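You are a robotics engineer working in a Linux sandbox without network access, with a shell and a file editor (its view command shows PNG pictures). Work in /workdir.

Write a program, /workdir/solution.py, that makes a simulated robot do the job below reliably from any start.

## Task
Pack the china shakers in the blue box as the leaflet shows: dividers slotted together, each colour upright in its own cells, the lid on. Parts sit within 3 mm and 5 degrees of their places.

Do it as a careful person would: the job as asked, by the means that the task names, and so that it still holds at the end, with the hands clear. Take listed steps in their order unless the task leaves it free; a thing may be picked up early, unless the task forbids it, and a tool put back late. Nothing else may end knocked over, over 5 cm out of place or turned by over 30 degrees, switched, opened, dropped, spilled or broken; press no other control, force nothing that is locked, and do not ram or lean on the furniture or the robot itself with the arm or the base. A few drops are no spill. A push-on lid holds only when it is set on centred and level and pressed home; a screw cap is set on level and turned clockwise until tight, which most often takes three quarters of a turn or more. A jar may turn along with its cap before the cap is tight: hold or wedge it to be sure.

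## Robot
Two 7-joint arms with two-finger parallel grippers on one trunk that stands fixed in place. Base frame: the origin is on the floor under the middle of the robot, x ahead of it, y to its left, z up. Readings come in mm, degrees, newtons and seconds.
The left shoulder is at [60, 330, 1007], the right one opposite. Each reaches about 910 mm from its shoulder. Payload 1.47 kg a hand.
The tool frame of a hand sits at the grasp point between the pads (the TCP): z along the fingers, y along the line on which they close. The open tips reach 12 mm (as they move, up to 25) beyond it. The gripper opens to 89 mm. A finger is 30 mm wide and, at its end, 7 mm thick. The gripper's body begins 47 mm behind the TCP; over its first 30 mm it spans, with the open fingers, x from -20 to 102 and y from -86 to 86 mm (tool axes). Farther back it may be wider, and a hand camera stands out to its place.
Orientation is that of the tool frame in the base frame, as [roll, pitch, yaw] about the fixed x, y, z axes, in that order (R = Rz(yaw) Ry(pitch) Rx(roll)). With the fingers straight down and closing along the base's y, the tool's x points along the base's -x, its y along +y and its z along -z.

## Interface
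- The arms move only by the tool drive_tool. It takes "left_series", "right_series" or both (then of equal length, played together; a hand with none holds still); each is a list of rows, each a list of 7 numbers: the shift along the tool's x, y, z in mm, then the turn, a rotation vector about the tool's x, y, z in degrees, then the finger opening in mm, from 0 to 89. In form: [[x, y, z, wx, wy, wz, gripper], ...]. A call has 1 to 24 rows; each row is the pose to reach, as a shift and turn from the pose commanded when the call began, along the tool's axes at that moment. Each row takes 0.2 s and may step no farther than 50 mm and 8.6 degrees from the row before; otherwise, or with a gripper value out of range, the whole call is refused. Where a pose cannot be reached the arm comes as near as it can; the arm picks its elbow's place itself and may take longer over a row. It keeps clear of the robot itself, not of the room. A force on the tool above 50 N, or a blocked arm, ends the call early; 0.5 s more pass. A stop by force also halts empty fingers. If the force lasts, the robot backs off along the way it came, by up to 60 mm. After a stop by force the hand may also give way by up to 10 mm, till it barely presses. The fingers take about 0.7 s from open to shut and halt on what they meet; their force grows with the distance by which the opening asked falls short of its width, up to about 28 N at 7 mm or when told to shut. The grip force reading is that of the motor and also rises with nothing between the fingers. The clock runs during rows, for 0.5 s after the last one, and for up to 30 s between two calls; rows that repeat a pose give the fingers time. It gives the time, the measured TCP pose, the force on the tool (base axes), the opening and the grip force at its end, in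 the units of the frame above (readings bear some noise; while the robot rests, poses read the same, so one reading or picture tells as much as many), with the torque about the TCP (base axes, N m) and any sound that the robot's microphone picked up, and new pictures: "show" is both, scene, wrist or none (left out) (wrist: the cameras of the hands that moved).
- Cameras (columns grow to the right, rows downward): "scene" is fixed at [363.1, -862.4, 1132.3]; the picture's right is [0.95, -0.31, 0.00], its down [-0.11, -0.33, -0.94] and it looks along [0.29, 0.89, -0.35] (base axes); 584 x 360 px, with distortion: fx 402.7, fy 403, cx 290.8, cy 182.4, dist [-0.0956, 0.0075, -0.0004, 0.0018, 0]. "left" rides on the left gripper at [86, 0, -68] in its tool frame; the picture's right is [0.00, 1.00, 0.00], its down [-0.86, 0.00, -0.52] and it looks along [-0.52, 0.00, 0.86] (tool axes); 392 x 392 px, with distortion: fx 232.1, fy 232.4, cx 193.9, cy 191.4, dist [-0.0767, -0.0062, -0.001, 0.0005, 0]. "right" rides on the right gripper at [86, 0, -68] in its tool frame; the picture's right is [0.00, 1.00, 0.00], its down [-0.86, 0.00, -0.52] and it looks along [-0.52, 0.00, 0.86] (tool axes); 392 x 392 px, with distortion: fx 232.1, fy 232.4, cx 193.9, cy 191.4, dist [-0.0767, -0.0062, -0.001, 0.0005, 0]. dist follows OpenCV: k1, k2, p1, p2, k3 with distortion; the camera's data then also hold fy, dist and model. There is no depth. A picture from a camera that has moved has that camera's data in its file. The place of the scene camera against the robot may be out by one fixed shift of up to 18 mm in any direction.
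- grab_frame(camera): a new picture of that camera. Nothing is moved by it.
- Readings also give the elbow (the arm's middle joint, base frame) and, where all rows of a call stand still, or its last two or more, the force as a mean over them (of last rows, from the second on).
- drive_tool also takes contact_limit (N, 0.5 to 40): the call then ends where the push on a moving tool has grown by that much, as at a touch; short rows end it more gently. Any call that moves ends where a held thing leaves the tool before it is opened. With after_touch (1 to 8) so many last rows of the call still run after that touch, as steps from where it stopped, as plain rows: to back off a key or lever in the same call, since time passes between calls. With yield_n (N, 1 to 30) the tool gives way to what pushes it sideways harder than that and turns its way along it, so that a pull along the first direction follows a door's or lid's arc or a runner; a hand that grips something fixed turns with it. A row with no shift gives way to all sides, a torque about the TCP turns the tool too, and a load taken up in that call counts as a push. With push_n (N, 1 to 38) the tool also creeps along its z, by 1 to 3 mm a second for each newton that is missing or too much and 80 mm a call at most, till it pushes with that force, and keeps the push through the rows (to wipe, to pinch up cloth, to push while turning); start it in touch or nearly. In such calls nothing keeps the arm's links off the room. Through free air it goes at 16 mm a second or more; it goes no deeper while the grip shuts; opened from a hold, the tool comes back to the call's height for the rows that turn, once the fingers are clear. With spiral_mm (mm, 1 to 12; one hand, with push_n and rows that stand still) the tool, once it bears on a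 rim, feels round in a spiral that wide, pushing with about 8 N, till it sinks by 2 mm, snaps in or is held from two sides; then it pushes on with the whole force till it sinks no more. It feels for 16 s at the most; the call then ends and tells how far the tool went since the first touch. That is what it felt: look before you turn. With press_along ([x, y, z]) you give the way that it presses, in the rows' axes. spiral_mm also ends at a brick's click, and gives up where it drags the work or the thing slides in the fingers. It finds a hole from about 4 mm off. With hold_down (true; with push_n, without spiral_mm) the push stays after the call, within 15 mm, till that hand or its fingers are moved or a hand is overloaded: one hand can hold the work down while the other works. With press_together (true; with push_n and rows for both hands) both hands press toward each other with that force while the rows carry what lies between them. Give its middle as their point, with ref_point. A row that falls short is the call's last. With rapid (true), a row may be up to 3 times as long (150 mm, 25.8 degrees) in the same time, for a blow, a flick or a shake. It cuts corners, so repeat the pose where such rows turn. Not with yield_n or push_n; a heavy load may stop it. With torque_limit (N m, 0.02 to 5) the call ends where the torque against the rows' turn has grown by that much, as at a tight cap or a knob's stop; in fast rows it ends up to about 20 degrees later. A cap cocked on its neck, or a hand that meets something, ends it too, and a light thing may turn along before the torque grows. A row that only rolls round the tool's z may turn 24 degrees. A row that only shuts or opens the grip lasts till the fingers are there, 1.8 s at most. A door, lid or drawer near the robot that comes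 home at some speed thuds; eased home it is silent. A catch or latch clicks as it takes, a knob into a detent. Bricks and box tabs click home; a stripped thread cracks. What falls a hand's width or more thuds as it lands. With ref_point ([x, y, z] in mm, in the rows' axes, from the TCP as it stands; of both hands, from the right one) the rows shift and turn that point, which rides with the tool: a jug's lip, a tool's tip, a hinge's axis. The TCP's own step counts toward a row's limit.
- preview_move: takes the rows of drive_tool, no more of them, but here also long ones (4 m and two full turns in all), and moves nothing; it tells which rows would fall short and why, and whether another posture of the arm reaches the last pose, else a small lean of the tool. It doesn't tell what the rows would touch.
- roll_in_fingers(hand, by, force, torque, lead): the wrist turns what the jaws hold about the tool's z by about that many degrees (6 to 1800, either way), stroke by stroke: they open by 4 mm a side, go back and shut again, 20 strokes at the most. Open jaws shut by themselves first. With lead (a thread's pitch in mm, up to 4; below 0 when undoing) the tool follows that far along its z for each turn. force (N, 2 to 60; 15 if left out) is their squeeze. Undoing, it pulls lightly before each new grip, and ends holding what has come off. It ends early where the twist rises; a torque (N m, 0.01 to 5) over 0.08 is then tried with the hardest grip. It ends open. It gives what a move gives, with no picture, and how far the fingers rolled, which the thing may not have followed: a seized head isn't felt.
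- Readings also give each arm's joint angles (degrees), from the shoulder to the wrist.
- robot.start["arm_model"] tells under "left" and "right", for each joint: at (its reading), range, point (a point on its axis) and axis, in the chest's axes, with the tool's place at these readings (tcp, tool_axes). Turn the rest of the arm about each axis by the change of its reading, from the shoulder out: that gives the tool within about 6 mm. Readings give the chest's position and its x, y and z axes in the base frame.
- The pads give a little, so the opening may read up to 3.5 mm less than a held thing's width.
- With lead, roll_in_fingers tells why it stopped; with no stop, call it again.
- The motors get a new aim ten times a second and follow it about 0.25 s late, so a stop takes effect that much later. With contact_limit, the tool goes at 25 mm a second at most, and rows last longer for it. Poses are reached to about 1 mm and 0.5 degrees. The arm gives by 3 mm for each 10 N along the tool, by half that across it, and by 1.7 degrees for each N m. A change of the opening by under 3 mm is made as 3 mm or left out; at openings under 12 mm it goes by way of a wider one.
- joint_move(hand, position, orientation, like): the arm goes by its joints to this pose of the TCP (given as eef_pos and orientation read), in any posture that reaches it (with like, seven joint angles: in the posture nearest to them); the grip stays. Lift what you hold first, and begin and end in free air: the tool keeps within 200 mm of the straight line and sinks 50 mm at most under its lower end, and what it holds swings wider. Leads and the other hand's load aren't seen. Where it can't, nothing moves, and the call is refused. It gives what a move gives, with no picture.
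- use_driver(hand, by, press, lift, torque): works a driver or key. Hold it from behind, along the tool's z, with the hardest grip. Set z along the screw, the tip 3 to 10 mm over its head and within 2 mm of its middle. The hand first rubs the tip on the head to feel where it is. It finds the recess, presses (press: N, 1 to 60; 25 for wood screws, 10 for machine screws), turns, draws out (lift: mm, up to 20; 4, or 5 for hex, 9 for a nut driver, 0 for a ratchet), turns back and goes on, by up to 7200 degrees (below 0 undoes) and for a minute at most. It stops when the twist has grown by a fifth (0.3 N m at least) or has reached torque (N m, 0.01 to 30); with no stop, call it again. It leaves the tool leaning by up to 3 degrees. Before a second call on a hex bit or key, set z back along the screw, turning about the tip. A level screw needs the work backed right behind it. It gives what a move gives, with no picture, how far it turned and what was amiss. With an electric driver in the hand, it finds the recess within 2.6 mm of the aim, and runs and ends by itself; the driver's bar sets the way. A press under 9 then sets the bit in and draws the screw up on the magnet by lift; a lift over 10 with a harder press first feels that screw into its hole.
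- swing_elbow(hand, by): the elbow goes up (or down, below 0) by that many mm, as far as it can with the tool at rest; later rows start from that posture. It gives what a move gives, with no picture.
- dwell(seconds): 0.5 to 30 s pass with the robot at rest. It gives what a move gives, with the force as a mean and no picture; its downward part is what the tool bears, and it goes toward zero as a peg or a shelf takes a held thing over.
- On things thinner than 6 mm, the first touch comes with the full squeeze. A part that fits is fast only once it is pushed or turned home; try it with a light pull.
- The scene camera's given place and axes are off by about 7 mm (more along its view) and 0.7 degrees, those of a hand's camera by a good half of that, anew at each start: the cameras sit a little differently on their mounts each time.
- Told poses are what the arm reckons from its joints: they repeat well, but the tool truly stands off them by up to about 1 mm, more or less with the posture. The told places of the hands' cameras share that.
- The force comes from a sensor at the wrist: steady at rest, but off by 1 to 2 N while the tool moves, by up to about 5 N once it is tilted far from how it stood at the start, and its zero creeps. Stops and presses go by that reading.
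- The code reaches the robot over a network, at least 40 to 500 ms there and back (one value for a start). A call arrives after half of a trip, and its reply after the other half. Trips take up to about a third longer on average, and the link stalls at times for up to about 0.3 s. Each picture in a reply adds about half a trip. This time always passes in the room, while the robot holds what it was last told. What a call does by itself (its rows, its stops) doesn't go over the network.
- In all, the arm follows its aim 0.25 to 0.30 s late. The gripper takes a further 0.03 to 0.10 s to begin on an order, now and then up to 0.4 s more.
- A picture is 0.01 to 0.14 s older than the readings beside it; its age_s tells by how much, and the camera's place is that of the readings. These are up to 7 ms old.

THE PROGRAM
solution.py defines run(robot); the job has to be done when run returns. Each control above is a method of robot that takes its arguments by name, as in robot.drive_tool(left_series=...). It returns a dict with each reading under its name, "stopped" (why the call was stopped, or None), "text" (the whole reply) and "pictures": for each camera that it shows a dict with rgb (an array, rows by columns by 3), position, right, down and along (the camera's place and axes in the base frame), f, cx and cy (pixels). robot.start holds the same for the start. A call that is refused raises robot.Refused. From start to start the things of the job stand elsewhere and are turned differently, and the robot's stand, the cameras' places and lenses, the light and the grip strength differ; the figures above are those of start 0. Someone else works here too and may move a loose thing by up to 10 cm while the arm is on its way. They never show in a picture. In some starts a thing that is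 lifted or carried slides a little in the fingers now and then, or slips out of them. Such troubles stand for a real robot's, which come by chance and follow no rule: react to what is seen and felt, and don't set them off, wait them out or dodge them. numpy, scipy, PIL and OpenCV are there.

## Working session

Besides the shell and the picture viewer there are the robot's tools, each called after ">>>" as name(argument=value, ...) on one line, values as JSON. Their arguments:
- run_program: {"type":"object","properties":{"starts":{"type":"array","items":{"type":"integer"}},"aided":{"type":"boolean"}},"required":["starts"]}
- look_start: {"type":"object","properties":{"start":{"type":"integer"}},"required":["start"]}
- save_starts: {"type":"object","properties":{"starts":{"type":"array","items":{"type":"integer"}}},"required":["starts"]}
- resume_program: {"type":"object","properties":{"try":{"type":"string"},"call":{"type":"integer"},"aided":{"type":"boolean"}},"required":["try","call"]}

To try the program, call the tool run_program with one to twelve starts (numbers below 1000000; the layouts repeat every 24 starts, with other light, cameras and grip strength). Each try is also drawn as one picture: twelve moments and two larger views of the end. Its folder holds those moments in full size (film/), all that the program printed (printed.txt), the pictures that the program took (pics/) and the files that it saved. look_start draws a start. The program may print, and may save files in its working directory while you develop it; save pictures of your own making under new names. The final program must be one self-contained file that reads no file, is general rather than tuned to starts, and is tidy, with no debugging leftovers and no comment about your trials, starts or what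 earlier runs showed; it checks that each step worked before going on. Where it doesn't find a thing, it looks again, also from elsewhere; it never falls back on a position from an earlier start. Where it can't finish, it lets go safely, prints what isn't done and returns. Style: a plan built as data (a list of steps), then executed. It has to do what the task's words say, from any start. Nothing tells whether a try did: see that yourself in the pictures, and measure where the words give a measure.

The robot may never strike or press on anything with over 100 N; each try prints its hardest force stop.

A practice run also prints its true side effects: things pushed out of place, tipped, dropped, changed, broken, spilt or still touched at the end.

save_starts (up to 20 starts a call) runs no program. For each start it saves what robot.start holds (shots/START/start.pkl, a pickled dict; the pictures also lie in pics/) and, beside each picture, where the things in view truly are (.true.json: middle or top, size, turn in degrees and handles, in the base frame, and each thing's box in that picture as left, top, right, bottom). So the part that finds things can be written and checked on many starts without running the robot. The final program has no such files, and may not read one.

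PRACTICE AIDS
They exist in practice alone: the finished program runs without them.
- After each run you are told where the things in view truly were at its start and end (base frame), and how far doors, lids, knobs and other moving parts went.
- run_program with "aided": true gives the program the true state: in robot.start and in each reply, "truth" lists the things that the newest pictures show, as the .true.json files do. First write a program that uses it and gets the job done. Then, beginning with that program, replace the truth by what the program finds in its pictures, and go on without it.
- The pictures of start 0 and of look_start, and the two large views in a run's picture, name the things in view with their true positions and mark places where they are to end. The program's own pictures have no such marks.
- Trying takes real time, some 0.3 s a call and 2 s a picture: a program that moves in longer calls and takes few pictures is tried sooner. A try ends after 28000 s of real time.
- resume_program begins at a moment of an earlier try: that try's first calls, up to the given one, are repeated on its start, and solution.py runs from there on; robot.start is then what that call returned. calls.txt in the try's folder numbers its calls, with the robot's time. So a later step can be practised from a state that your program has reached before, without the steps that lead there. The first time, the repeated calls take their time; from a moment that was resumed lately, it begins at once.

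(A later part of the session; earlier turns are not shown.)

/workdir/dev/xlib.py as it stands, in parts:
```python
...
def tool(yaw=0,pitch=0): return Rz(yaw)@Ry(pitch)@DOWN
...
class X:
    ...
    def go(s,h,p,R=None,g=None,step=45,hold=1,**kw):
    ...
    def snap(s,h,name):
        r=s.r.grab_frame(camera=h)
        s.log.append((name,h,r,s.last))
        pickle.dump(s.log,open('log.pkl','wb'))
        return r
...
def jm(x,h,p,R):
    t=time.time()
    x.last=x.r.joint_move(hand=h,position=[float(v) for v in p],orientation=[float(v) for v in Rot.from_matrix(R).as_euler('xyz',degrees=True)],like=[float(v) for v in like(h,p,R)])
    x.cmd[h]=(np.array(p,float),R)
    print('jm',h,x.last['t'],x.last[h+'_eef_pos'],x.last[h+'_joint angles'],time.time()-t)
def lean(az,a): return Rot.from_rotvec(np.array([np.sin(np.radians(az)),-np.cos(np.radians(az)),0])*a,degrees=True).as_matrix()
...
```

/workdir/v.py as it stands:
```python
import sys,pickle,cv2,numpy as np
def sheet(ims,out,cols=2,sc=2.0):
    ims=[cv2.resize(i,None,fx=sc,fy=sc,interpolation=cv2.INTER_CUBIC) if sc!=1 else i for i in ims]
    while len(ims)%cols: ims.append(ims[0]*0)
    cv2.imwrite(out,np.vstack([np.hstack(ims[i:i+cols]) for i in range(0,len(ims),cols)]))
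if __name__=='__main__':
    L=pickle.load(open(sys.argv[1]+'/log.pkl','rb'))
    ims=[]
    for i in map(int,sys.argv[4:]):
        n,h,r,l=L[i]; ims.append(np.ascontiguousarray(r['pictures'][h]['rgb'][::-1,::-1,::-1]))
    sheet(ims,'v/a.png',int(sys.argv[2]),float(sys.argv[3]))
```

View /workdir/v/a.png

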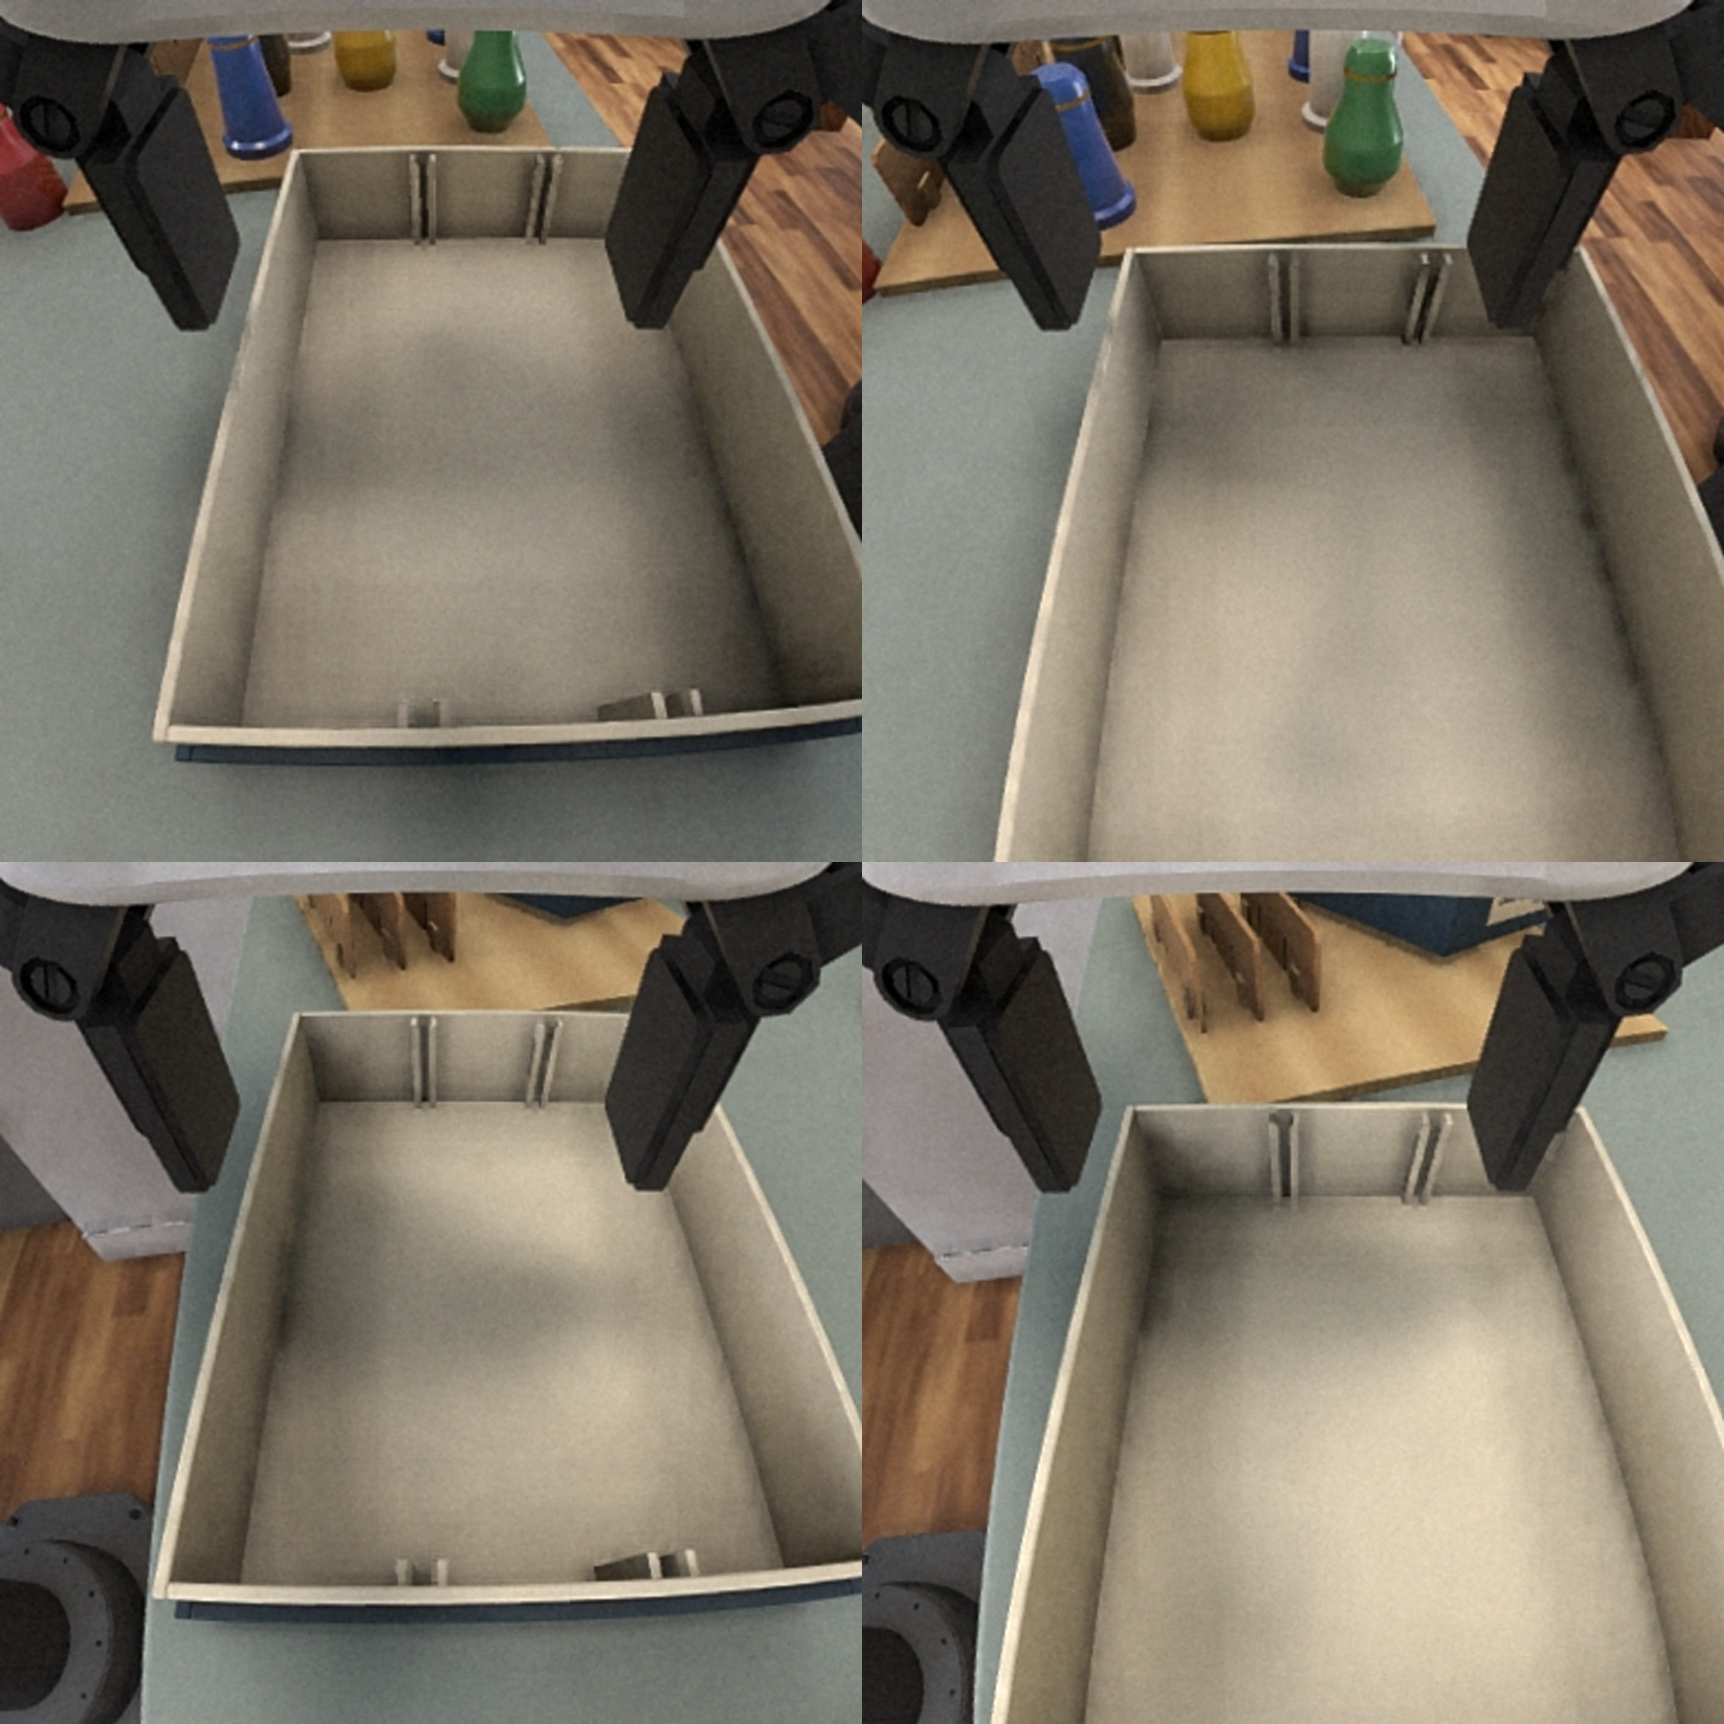

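View /workdir/v/b.png

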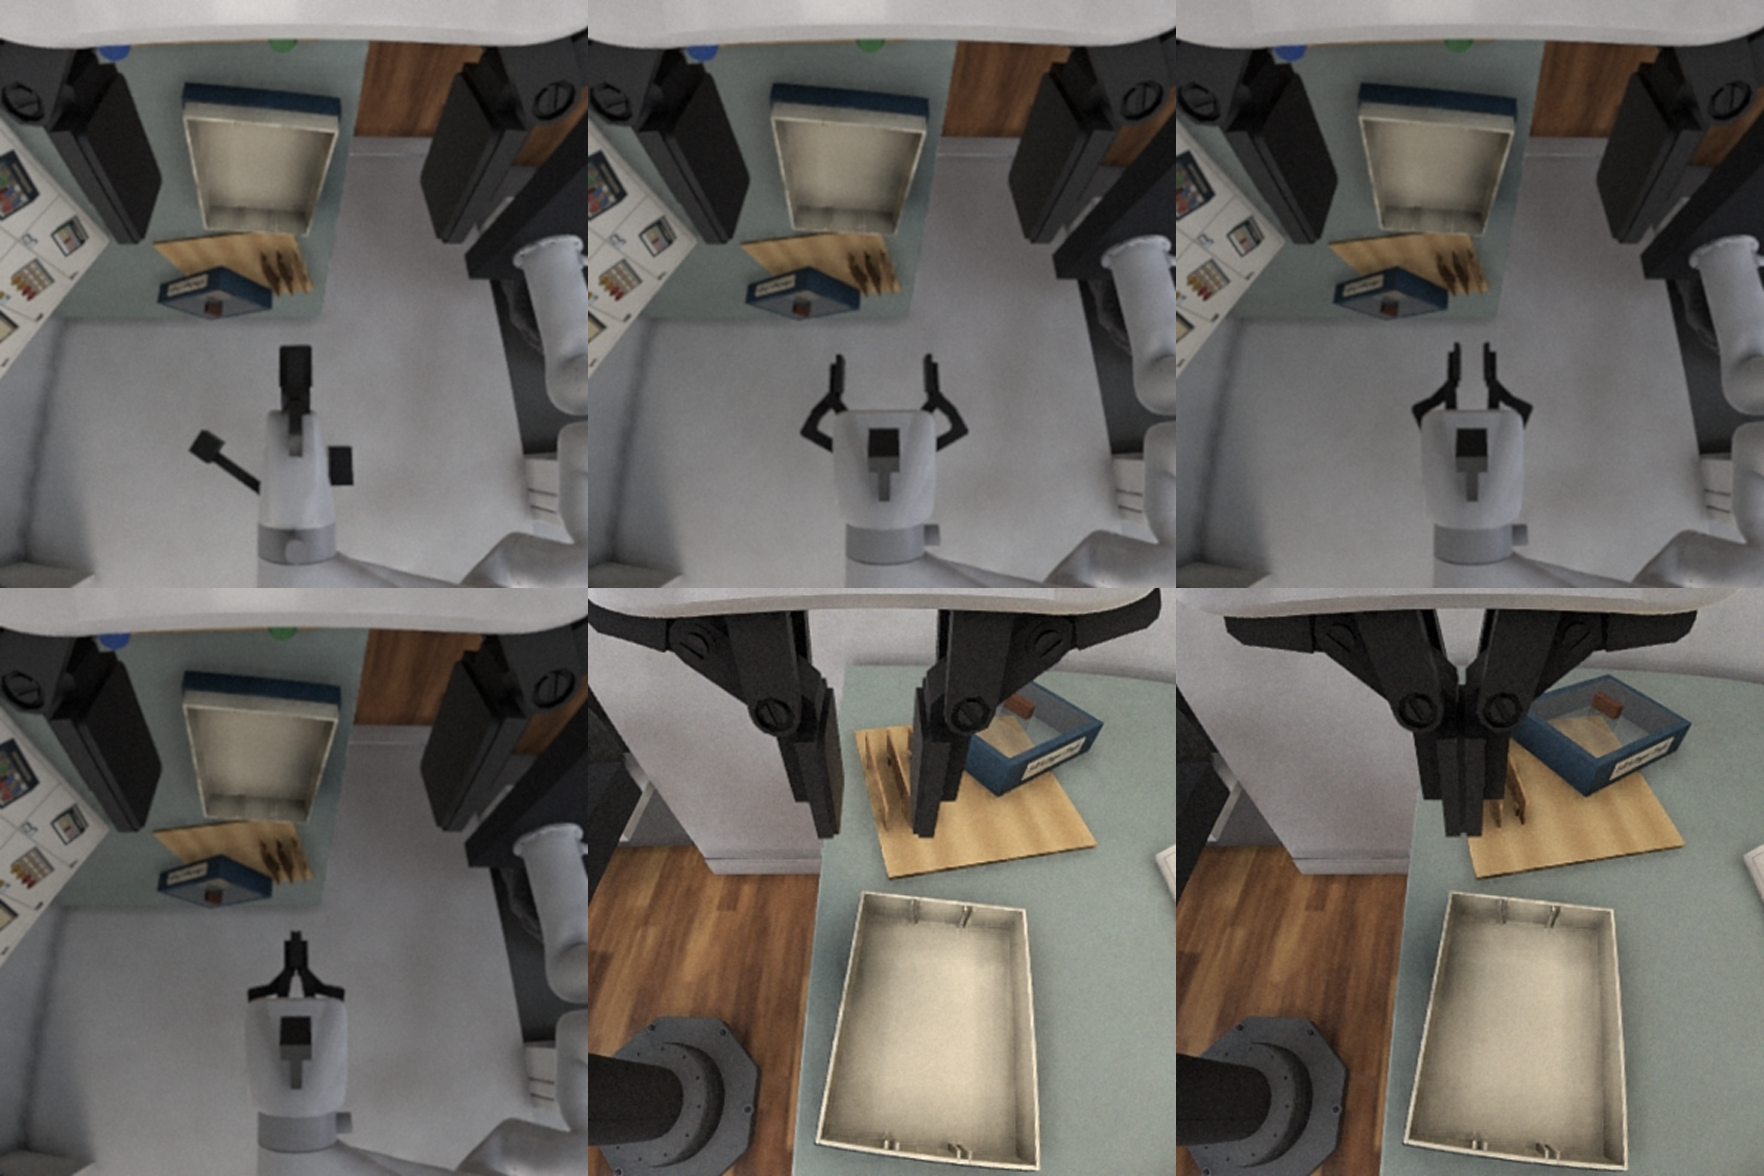

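```bash
cd /workdir; cat > meas.py <<'E'
import pickle,cv2,numpy as np
from scipy.spatial.transform import Rotation as Rot
np.set_printoptions(precision=2,suppress=True,linewidth=200)
def rpy(v): return Rot.from_euler('xyz', v, degrees=True).as_matrix()
def Rz(a): return Rot.from_euler('z', a, degrees=True).as_matrix()
def proj(p,P,cal=np.zeros(6)):
    R=np.array([p['right'],p['down'],p['along']]).T
    u,_,vt=np.linalg.svd(R);R=u@vt
    c=p['position']+R@cal[:3];R=R@Rot.from_rotvec(cal[3:],degrees=True).as_matrix()
    Q=(P-c)@R;x=Q[...,0]/Q[...,2];y=Q[...,1]/Q[...,2];r=x*x+y*y;k1,k2,p1,p2,k3=p['dist']
    k=1+r*(k1+r*(k2+r*k3))
    return np.stack([p['f']*(x*k+2*p1*x*y+p2*(r+2*x*x))+p['cx'],p['fy']*(y*k+p1*(r+2*y*y)+2*p2*x*y)+p['cy']],-1)
def rect(p,o,ex,ey,xr,yr,sc,grid=10,cal=np.zeros(6),gain=1,gam=1):
    xs=np.arange(xr[0],xr[1],1/sc);ys=np.arange(yr[1],yr[0],-1/sc)
    X,Y=np.meshgrid(xs,ys);P=np.array(o)+X[...,None]*np.array(ex)+Y[...,None]*np.array(ey)
    uv=proj(p,P,cal).astype(np.float32)
    im=cv2.remap(np.ascontiguousarray(p['rgb'][...,::-1]),uv[...,0],uv[...,1],cv2.INTER_CUBIC)
    im=np.clip(255*(im/255*gain)**gam,0,255).astype(np.uint8)
    o=im.copy()
    for x in range(int(np.ceil(xr[0]/grid))*grid,int(xr[1]),grid):
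        u=int(round((x-xr[0])*sc));cv2.line(o,(u,0),(u,2000),(0,255,255),1)
    for y in range(int(np.ceil(yr[0]/grid))*grid,int(yr[1]),grid):
        v=int(round((yr[1]-y)*sc));cv2.line(o,(0,v),(3000,v),(0,255,255),1)
    im=cv2.addWeighted(im,.75,o,.25,0)
    st=grid*int(np.ceil(30/(grid*sc)))
    for x in range(int(np.ceil(xr[0]/st))*st,int(xr[1]),st): cv2.putText(im,str(x),(int((x-xr[0])*sc)-8,10),0,.33,(0,255,255),1)
    for y in range(int(np.ceil(yr[0]/st))*st,int(yr[1]),st): cv2.putText(im,str(y),(0,int((yr[1]-y)*sc)+4),0,.33,(0,255,255),1)
    return im
E
python3 - <<'E'
from meas import *
L=pickle.load(open('runs/006_start13/log.pkl','rb'))
ims=[]
for i,ax,xr in ((17,0,(-80,130)),(18,1,(-100,100)),(23,1,(-80,80))):
    n,h,r,l=L[i];R=rpy(l['left_orientation']);p=np.array(l['left_eef_pos'])
    ims.append(rect(r['pictures'][h],p,R[:,ax],-R[:,2],xr,(-40,240),3,gain=1.6,gam=.7))
cv2.imwrite('v/a.png',np.hstack(ims))
E
```

```text
(no output)
```

View /workdir/v/a.png

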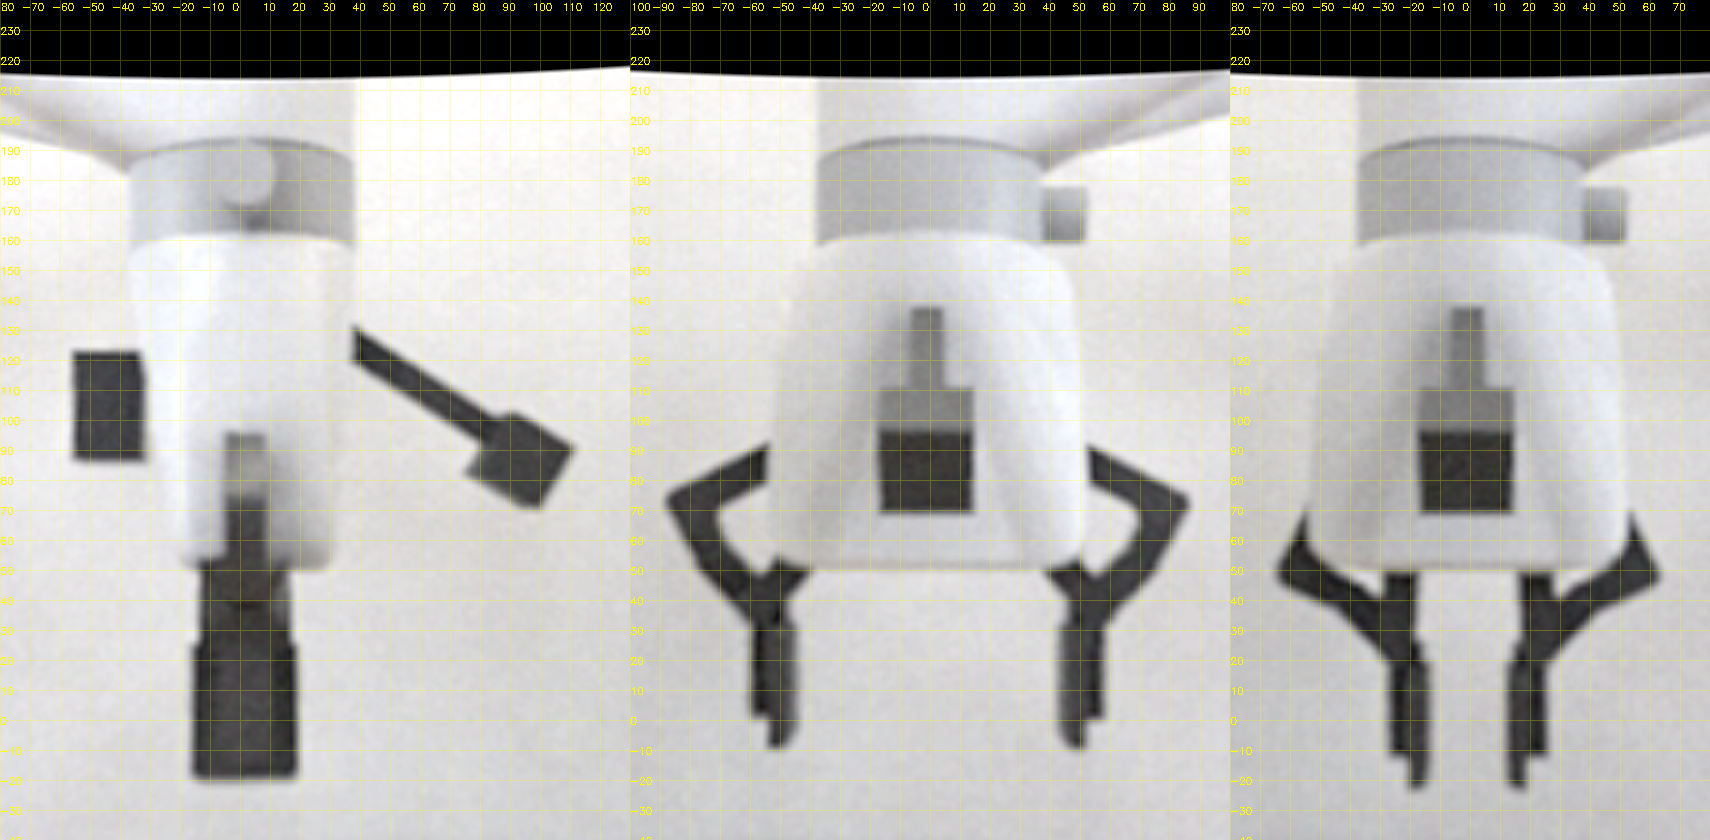

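```bash
cd /workdir; cat > dev/x1.py <<'E'
def run(robot):
    x=X(robot)
    def axes(z,xx):
        z=np.array(z,float);xx=np.array(xx,float);return np.array([xx,np.cross(z,xx),z]).T
    jm(x,'right',[520,-380,1020],tool(180))
    h='left'
    jm(x,h,[520,330,1020],tool(180))
    S=np.array([560,-100,960.])
    RL=axes([0,-1,0],[1,0,0])
    x.go('left',[500,150,960],axes([0,-1,0],[0,0,1]),g=0)
    x.go('left',S+[-86,60,0],RL)
    h='right'
    for n,p in dict(red=(630,-295),yellow=(631,-163),blue=(566,-228),green=(568,-97),white=(567,-162),black=(695,-163)).items():
        R=tool(90)
        x.go(h,[600,-260,900],R,g=45)
        if n in('green','white'): x.go('left',S+[-86,200,40],RL)
        x.go(h,[p[0],p[1],880],R); x.snap(h,'pre'+n)
        x.go(h,[p[0],p[1],821],R,step=20); x.snap(h,'at'+n)
        x.go(h,[p[0],p[1],821],R,g=0,hold=3); print(n,x.last['right_grasp_force'],x.last['right_finger_gap'])
        x.go(h,[p[0],p[1],900],R,step=30); x.go(h,[600,-260,1002],R,hold=3); x.go('left',S+[-86,60,0],RL)
        x.go(h,S+[0,0,42],R,hold=3); x.snap(h,'own'+n); x.snap('left','side'+n)
        x.go(h,[600,-260,1002],R)
        if n in('green','white'): x.go('left',S+[-86,200,40],RL)
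        x.go(h,[p[0],p[1],900],R); x.go(h,[p[0],p[1],821],R,step=20); x.go(h,[p[0],p[1],821],R,g=45,hold=2); x.go(h,[p[0],p[1],900],R)
    R=tool(89)
    x.go(h,[752,-197,880],R,g=20); x.snap(h,'prelong')
    x.go(h,[752,-197,797],R,step=20); x.snap(h,'atlong')
    x.go(h,[752,-197,797],R,g=0,hold=3);print(x.last['right_grasp_force'])
    x.go(h,[752,-197,860],R,step=20); x.snap(h,'ownlong')
    x.go(h,[600,-260,1002],tool(180))
    x.go('left',S+[-70,110,0],RL)
    x.go(h,S+[0,-20,29],tool(180),hold=3); x.snap(h,'ownlong'); x.snap('left','sidelong')
    x.go(h,S+[0,30,29],tool(180),hold=3); x.snap('left','sidelong')
    x.go(h,S+[-80,30,29],tool(180),hold=3); x.snap('left','sidelong')
    x.go(h,[600,-260,1002],tool(180)); x.go(h,[752,-197,860],R); x.go(h,[752,-197,797],R,step=10,contact_limit=5)
    x.go(h,x.cmd[h][0],R,g=20,hold=2); x.go(h,[752,-197,880],R);x.go(h,[520,-300,1000],tool(180),g=0)
    h='left'
    x.go(h,[500,150,960],axes([0,-1,0],[0,0,1])); x.go(h,[560,330,950],tool(180),g=89)
    for p,R in (([720,430,930],lean(0,10)@tool(180)),([700,430,900],lean(0,25)@tool(180)),([700,430,900],lean(0,10)@tool(90)),([700,430,900],lean(0,10)@tool(20)),([700,430,900],lean(0,10)@tool(120)),([700,430,900],lean(0,10)@tool(250)),([700,430,900],lean(0,10)@tool(320))):
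        x.go(h,p,R); x.snap(h,'lid')
    x.go(h,[560,330,950],tool(200),g=20)
    R=tool(101); p=[553,381]
    x.go(h,p+[880],R); x.snap(h,'preshort')
    x.go(h,p+[797],R,step=20); x.snap(h,'atshort')
    x.go(h,p+[797],R,g=0,hold=3)
    x.go(h,p+[860],R,step=20); x.snap(h,'ownshort')
    x.go(h,[560,200,1000],tool(180))
    x.go('right',[500,-200,960],axes([0,1,0],[0,0,1])); x.go('right',[490,-50,960],axes([0,1,0],[1,0,0]))
    x.go(h,[560,50,989],tool(180),hold=3); x.snap('right','sideshort'); x.snap(h,'ownshort')
    x.go(h,[520,20,989],tool(180),hold=3); x.snap('right','sideshort')
    x.go(h,[560,200,1000],tool(180))
E
cat dev/xlib.py dev/x1.py > solution.py
```

```text
(no output)
```

>>> run_program(starts=[13], aided=true)

```text
start 13: the program ran to its end; ended at 235 s after 165 calls; force stops 0; side effects: sh short0 is still touched; picture: runs/007_start13/film.png
truly, at the start (base frame, mm): blue shaker box middle [605.0, 97.0, 763.0], turned -98.0 degrees; long divider middle [752.0, -197.0, 768.0], turned -91.0 degrees; long divider middle [785.0, -197.0, 768.0], turned -91.0 degrees; short divider middle [553.0, 381.0, 768.0], turned -79.0 degrees; short divider middle [583.0, 387.0, 768.0], turned -79.0 degrees; short divider middle [612.0, 392.0, 768.0], turned -79.0 degrees; red china shaker middle [630.0, -295.0, 779.0], turned -91.0 degrees; red china shaker middle [819.0, -76.0, 771.0], turned 112.0 degrees; yellow china shaker middle [849.0, -258.0, 771.0], turned 122.0 degrees; yellow china shaker middle [631.0, -163.0, 779.0], turned -91.0 degrees; blue china shaker middle [566.0, -228.0, 779.0], turned -91.0 degrees; blue china shaker middle [696.0, -97.0, 779.0], turned -91.0 degrees; green china shaker middle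 [568.0, -97.0, 779.0], turned 66.0 degrees; green china shaker middle [694.0, -295.0, 779.0], turned -91.0 degrees; white china shaker middle [567.0, -162.0, 779.0], turned -91.0 degrees; white china shaker middle [671.0, -233.0, 779.0], turned 163.0 degrees
truly, at the end (base frame, mm): blue shaker box middle [605.0, 97.0, 763.0], turned -98.0 degrees; long divider middle [752.0, -197.0, 768.0], turned -91.0 degrees; long divider middle [785.0, -197.0, 768.0], turned -91.0 degrees; short divider middle [560.0, 200.0, 971.0], turned 0.0 degrees; short divider middle [582.0, 387.0, 768.0], turned -79.0 degrees; short divider middle [612.0, 392.0, 768.0], turned -79.0 degrees; red china shaker middle [623.0, -215.0, 779.0], turned -92.0 degrees; yellow china shaker middle [849.0, -258.0, 771.0], turned 122.0 degrees; yellow china shaker middle [632.0, -163.0, 779.0], turned -91.0 degrees; blue china shaker middle [566.0, -228.0, 779.0], turned -96.0 degrees; blue china shaker middle [696.0, -97.0, 779.0], turned -91.0 degrees; green china shaker middle [568.0, -96.0, 779.0], turned 66.0 degrees; green china shaker middle [694.0, -295.0, 779.0], turned -91.0 degrees; white china shaker middle [567.0, -162.0, 779.0], turned -97.0 degrees; white china shaker middle [671.0, -233.0, 779.0], turned 163.0 degrees; black china shaker middle [695.0, -163.0, 779.0], turned -91.0 degrees
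2.9
left t 185.8 err [0.  0.7 0.7] 0.37 stop None F [-0.2, -0.1, 0.2] gap 88.7 J [11.5, 6.6, -12.0, 112.1, 1.3, 61.3, -1.1] real 3.1
left t 187.6 err [-0.2  0.4 -0.3] 0.1 stop None F [0.2, 0.0, -0.2] gap 88.7 J [-0.2, 33.9, -12.3, 79.6, 10.3, 57.7, -14.7] real 1.5
left t 189.2 err [-0.5 -0.6  0.2] 0.1 stop None F [0.7, -0.2, -0.3] gap 88.7 J [-1.0, 23.7, -9.0, 106.5, 16.8, 26.2, -22.1] real 1.0
left t 192.5 err [0.5 0.3 0.5] 0.0 stop None F [0.0, -0.1, 0.2] gap 88.7 J [-11.8, 30.8, 3.1, 88.8, 0.1, 50.6, -99.3] real 2.5
left t 195.3 err [ 0.1  0.6 -0.3] 0.15 stop None F [0.0, 0.0, 0.0] gap 88.7 J [-22.2, 31.7, 16.2, 88.8, -8.8, 51.0, -164.0] real 2.0
left t 198.9 err [ 0.  -0.2  0. ] 0.09 stop None F [0.2, -0.1, -0.2] gap 88.7 J [-8.6, 30.7, -0.9, 88.9, 2.5, 50.6, -70.7] real 2.6
left t 203.2 err [-0.3  0.  -0.2] 0.32 stop None F [0.2, 0.1, 0.1] gap 88.7 J [9.9, 33.0, -24.7, 88.5, 19.3, 52.4, 49.4] real 3.2
left t 206.0 err [0.  0.  0.4] 0.15 stop None F [0.2, -0.1, 0.0] gap 88.7 J [19.9, 36.7, -38.4, 87.7, 29.3, 55.2, 114.0] real 2.2
left t 210.3 err [-0.1  0.2 -0.3] 0.24 stop None F [-0.1, -0.1, 0.0] gap 19.7 J [21.7, 7.2, -22.8, 111.9, 3.4, 61.6, 17.4] real 3.3
left t 213.7 err [-0.2  0.2  0. ] 0.32 stop None F [0.1, -0.1, 0.3] gap 19.7 J [9.3, 11.2, -15.9, 118.7, 4.3, 50.6, -88.1] real 2.6
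left t 215.7 err [ 0.2  0.3 -0.4] 0.14 stop None F [-0.2, 0.1, 0.2] gap 19.7 J [10.9, 20.5, -17.1, 122.3, 9.5, 38.3, -91.6] real 1.1
left t 217.5 err [ 0.1  0.4 -0.3] 0.14 stop None F [-0.3, -0.1, 0.3] gap 2.7 J [10.9, 20.4, -17.1, 122.3, 9.5, 38.3, -91.6] real 2.5
left t 219.1 err [-0.1  0.3  0.4] 0.14 stop None F [-0.2, -0.1, -0.1] gap 2.7 J [11.7, 13.1, -18.3, 120.1, 5.5, 47.5, -88.8] real 2.4
left t 222.0 err [ 0.  -0.1  0.1] 0.1 stop None F [-0.2, -0.1, 0.0] gap 2.7 J [28.4, 8.2, -14.9, 101.9, 2.3, 70.3, 12.9] real 3.9
right t 225.9 err [-0.2 -0.3  0. ] 0.22 stop None F [0.3, 0.0, -0.8] gap 0.0 J [-5.3, 21.9, -12.1, 123.9, 78.9, 103.0, -147.3] real 5.4
right t 229.1 err [-0.5  0.6 -0.2] 0.0 stop None F [0.0, -0.1, -0.8] gap 0.0 J [6.8, 17.8, -1.9, 129.4, 94.4, 87.9, -57.3] real 4.2
left t 231.1 err [ 0.2 -0.1  0.1] 0.1 stop None F [-0.4, 0.3, -0.1] gap 2.7 J [35.9, 19.7, -8.1, 88.1, 2.9, 72.4, 27.2] real 3.7
left t 233.0 err [-0.3  0.2  0. ] 0.1 stop None F [-0.1, -0.1, -0.1] gap 2.7 J [39.5, 15.7, -6.4, 93.5, 1.9, 70.9, 32.6] real 2.3
left t 234.9 err [0.  0.3 0. ] 0.14 stop None F [-0.1, -0.1, -0.1] gap 2.7 J [26.9, 8.1, -13.2, 101.9, 2.0, 70.3, 13.0] real 2.6
```

```bash
cd /workdir; grep -E '^(red|yellow|blue|green|white|black)' runs/007_start13/printed.txt; python3 - <<'E'
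from meas import *
from v import sheet
L=pickle.load(open('runs/007_start13/log.pkl','rb'))
ims=[]
for i,(n,h,r,l) in enumerate(L):
    print(i,n,l['right_finger_gap'],l['right_ft_force'][2],end=' | ')
    if n.startswith('side') and n[4:] in ('red','yellow','blue','green','white','black'):
        p=np.array(l['right_eef_pos'])
        print([(t['centre'],t['tilt']) for t in r['truth'] if t['centre'][2]>900])
        ims.append(rect(r['pictures'][h],p-[0,0,73],[1,0,0],[0,0,1],(-27,27),(-8,70),5.5,grid=5,gain=1.4,gam=.8))
cv2.imwrite('v/a.png',np.hstack(ims))
g=lambda i:np.ascontiguousarray(L[i][2]['pictures'][L[i][1]]['rgb'][::-1,::-1,::-1])
N=[l[0] for l in L]
sheet([g(N.index(n)) for n in ('prered','atred','ownred','preyellow','atyellow','ownyellow','ownwhite','ownblack','prelong','atlong','ownlong','ownshort')],'v/b.png',4,1.1)
E
```

```text
red 22.6 0.0
yellow 27.5 28.9
blue 27.8 24.1
green 28.0 22.1
white 27.6 29.9
black 28.1 31.6
0 prered 44.9 -0.1 | 1 atred 44.9 0.1 | 2 ownred 0.0 0.0 | 3 sidered 0.0 0.0 | []
4 preyellow 45.2 -0.3 | 5 atyellow 45.2 -0.3 | 6 ownyellow 28.9 -0.6 | 7 sideyellow 28.9 -0.6 | [([560.0, -100.0, 960.0], 0)]
8 preblue 45.2 -0.3 | 9 atblue 45.2 0.0 | 10 ownblue 24.1 -0.7 | 11 sideblue 24.1 -0.7 | [([560.0, -100.0, 960.0], 0)]
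12 pregreen 44.9 -0.4 | 13 atgreen 44.9 -0.1 | 14 owngreen 22.1 -0.8 | 15 sidegreen 22.1 -0.8 | [([560.0, -100.0, 960.0], 1)]
16 prewhite 44.9 -0.3 | 17 atwhite 44.9 -0.2 | 18 ownwhite 29.9 -0.8 | 19 sidewhite 29.9 -0.8 | [([560.0, -100.0, 960.0], 0)]
20 preblack 44.9 -0.1 | 21 atblack 44.9 -0.3 | 22 ownblack 31.6 -0.9 | 23 sideblack 31.6 -0.9 | []
24 prelong 20.4 -0.3 | 25 atlong 20.4 -0.3 | 26 ownlong 2.7 0.0 | 27 ownlong 2.7 -0.4 | 28 sidelong 2.7 -0.4 | 29 sidelong 2.7 -0.6 | 30 sidelong 2.7 -0.5 | 31 lid 0.0 -0.4 | 32 lid 0.0 -0.4 | 33 lid 0.0 -0.4 | 34 lid 0.0 -0.5 | 35 lid 0.0 -0.5 | 36 lid 0.0 -0.2 | 37 lid 0.0 -0.5 | 38 preshort 0.0 -0.5 | 39 atshort 0.0 -0.5 | 40 ownshort 0.0 -0.3 | 41 sideshort 0.0 -0.9 | 42 ownshort 0.0 -0.9 | 43 sideshort 0.0 -0.8 | 
```

View /workdir/v/a.png

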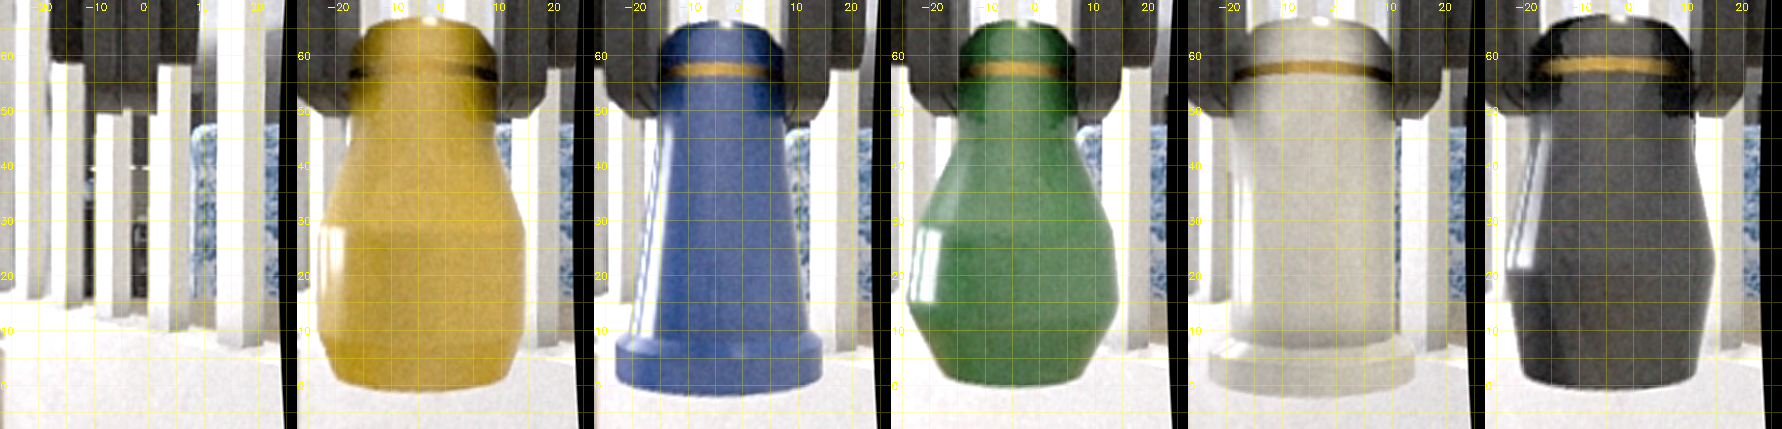

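View /workdir/v/b.png

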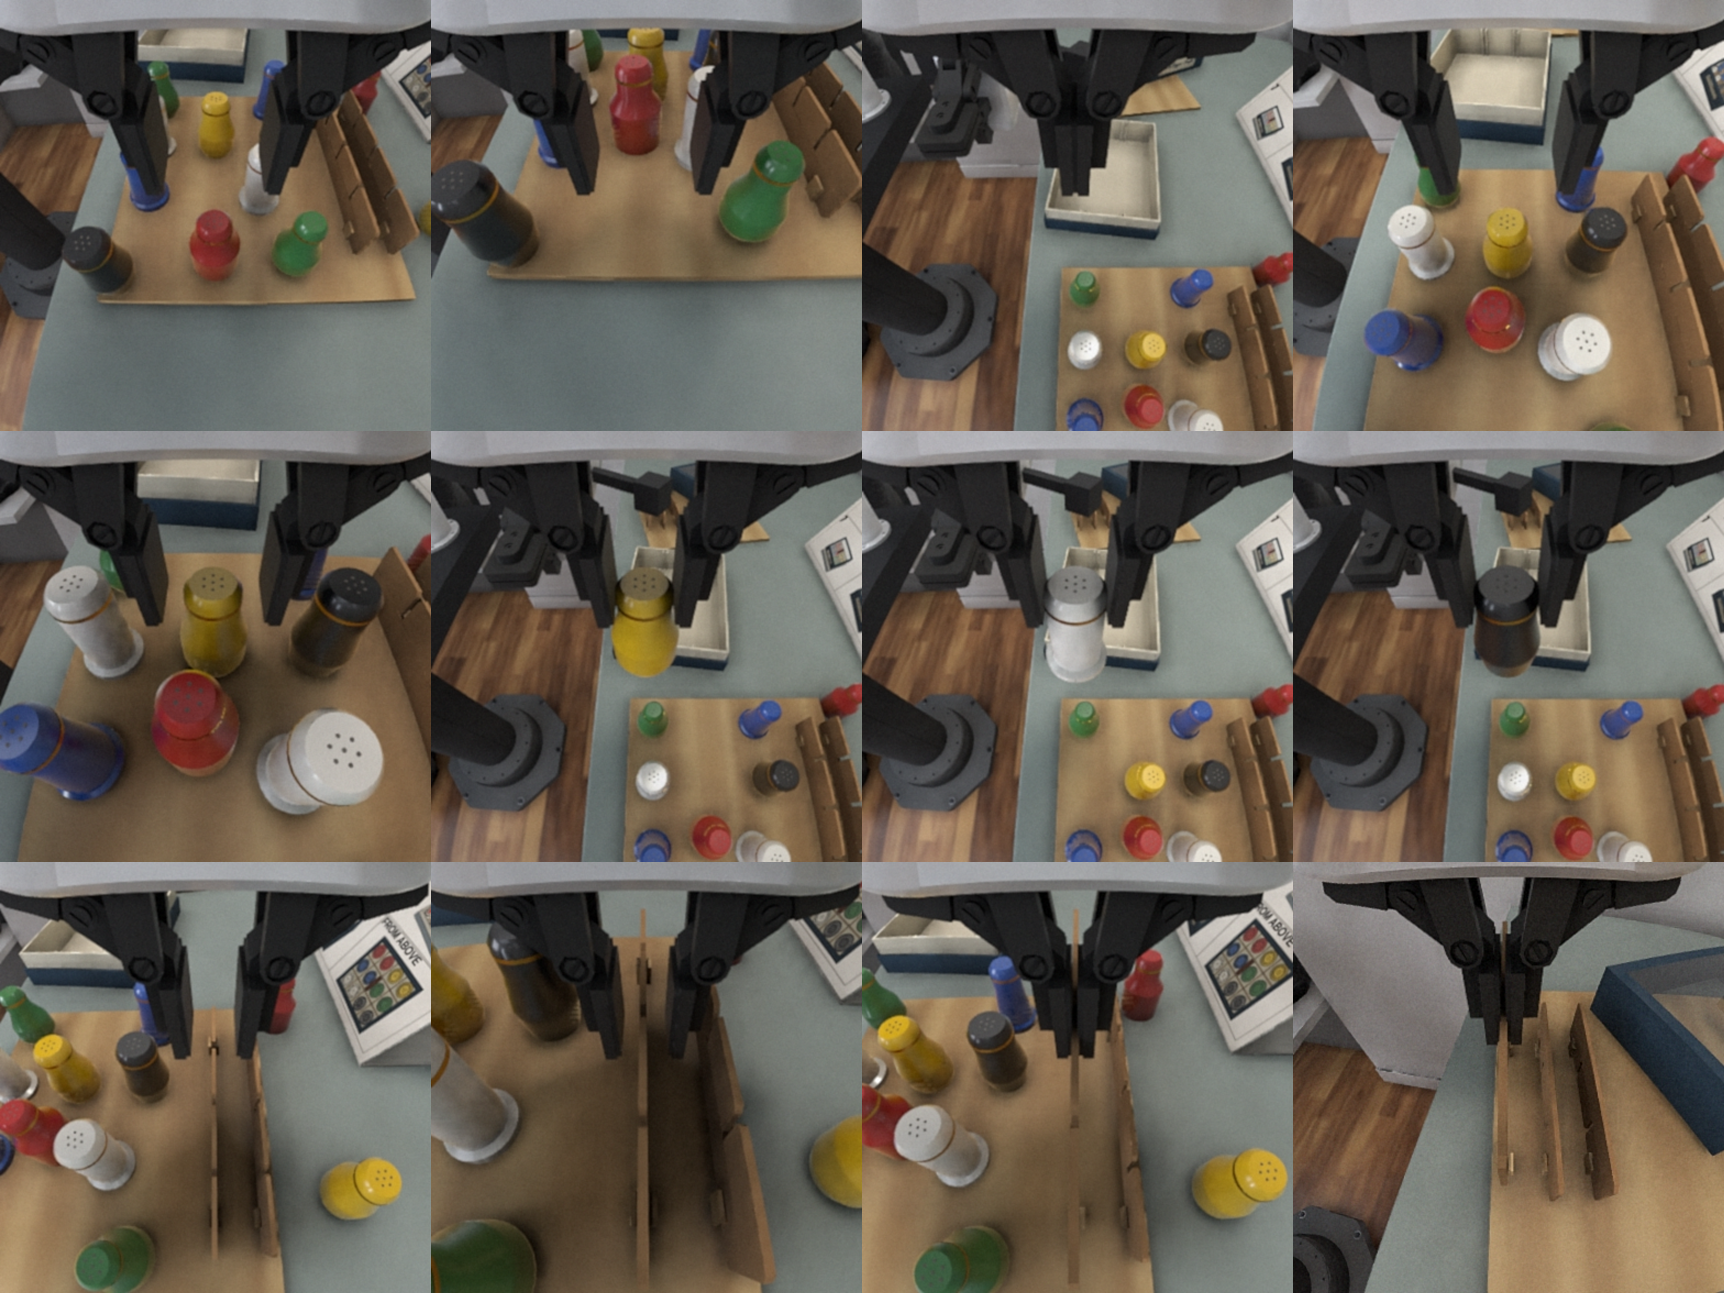

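```bash
cd /workdir; python3 - <<'E'
from meas import *
from v import sheet
L=pickle.load(open('runs/007_start13/log.pkl','rb'))
ims=[]
for i,hold in ((28,'right'),(30,'right'),(41,'left')):
    n,h,r,l=L[i];p=np.array(l[hold+'_eef_pos'])
    ims.append(rect(r['pictures'][h],p-[0,0,49],[1,0,0],[0,0,1],(-110,110),(-8,50),7,grid=5,gain=1.4,gam=.8))
cv2.imwrite('v/a.png',np.vstack(ims))
g=lambda i:np.ascontiguousarray(L[i][2]['pictures'][L[i][1]]['rgb'][::-1,::-1,::-1])
sheet([g(i) for i in (31,32,33,34,36,37)],'v/b.png',3,1.4)
E
```

```text
(no output)
```

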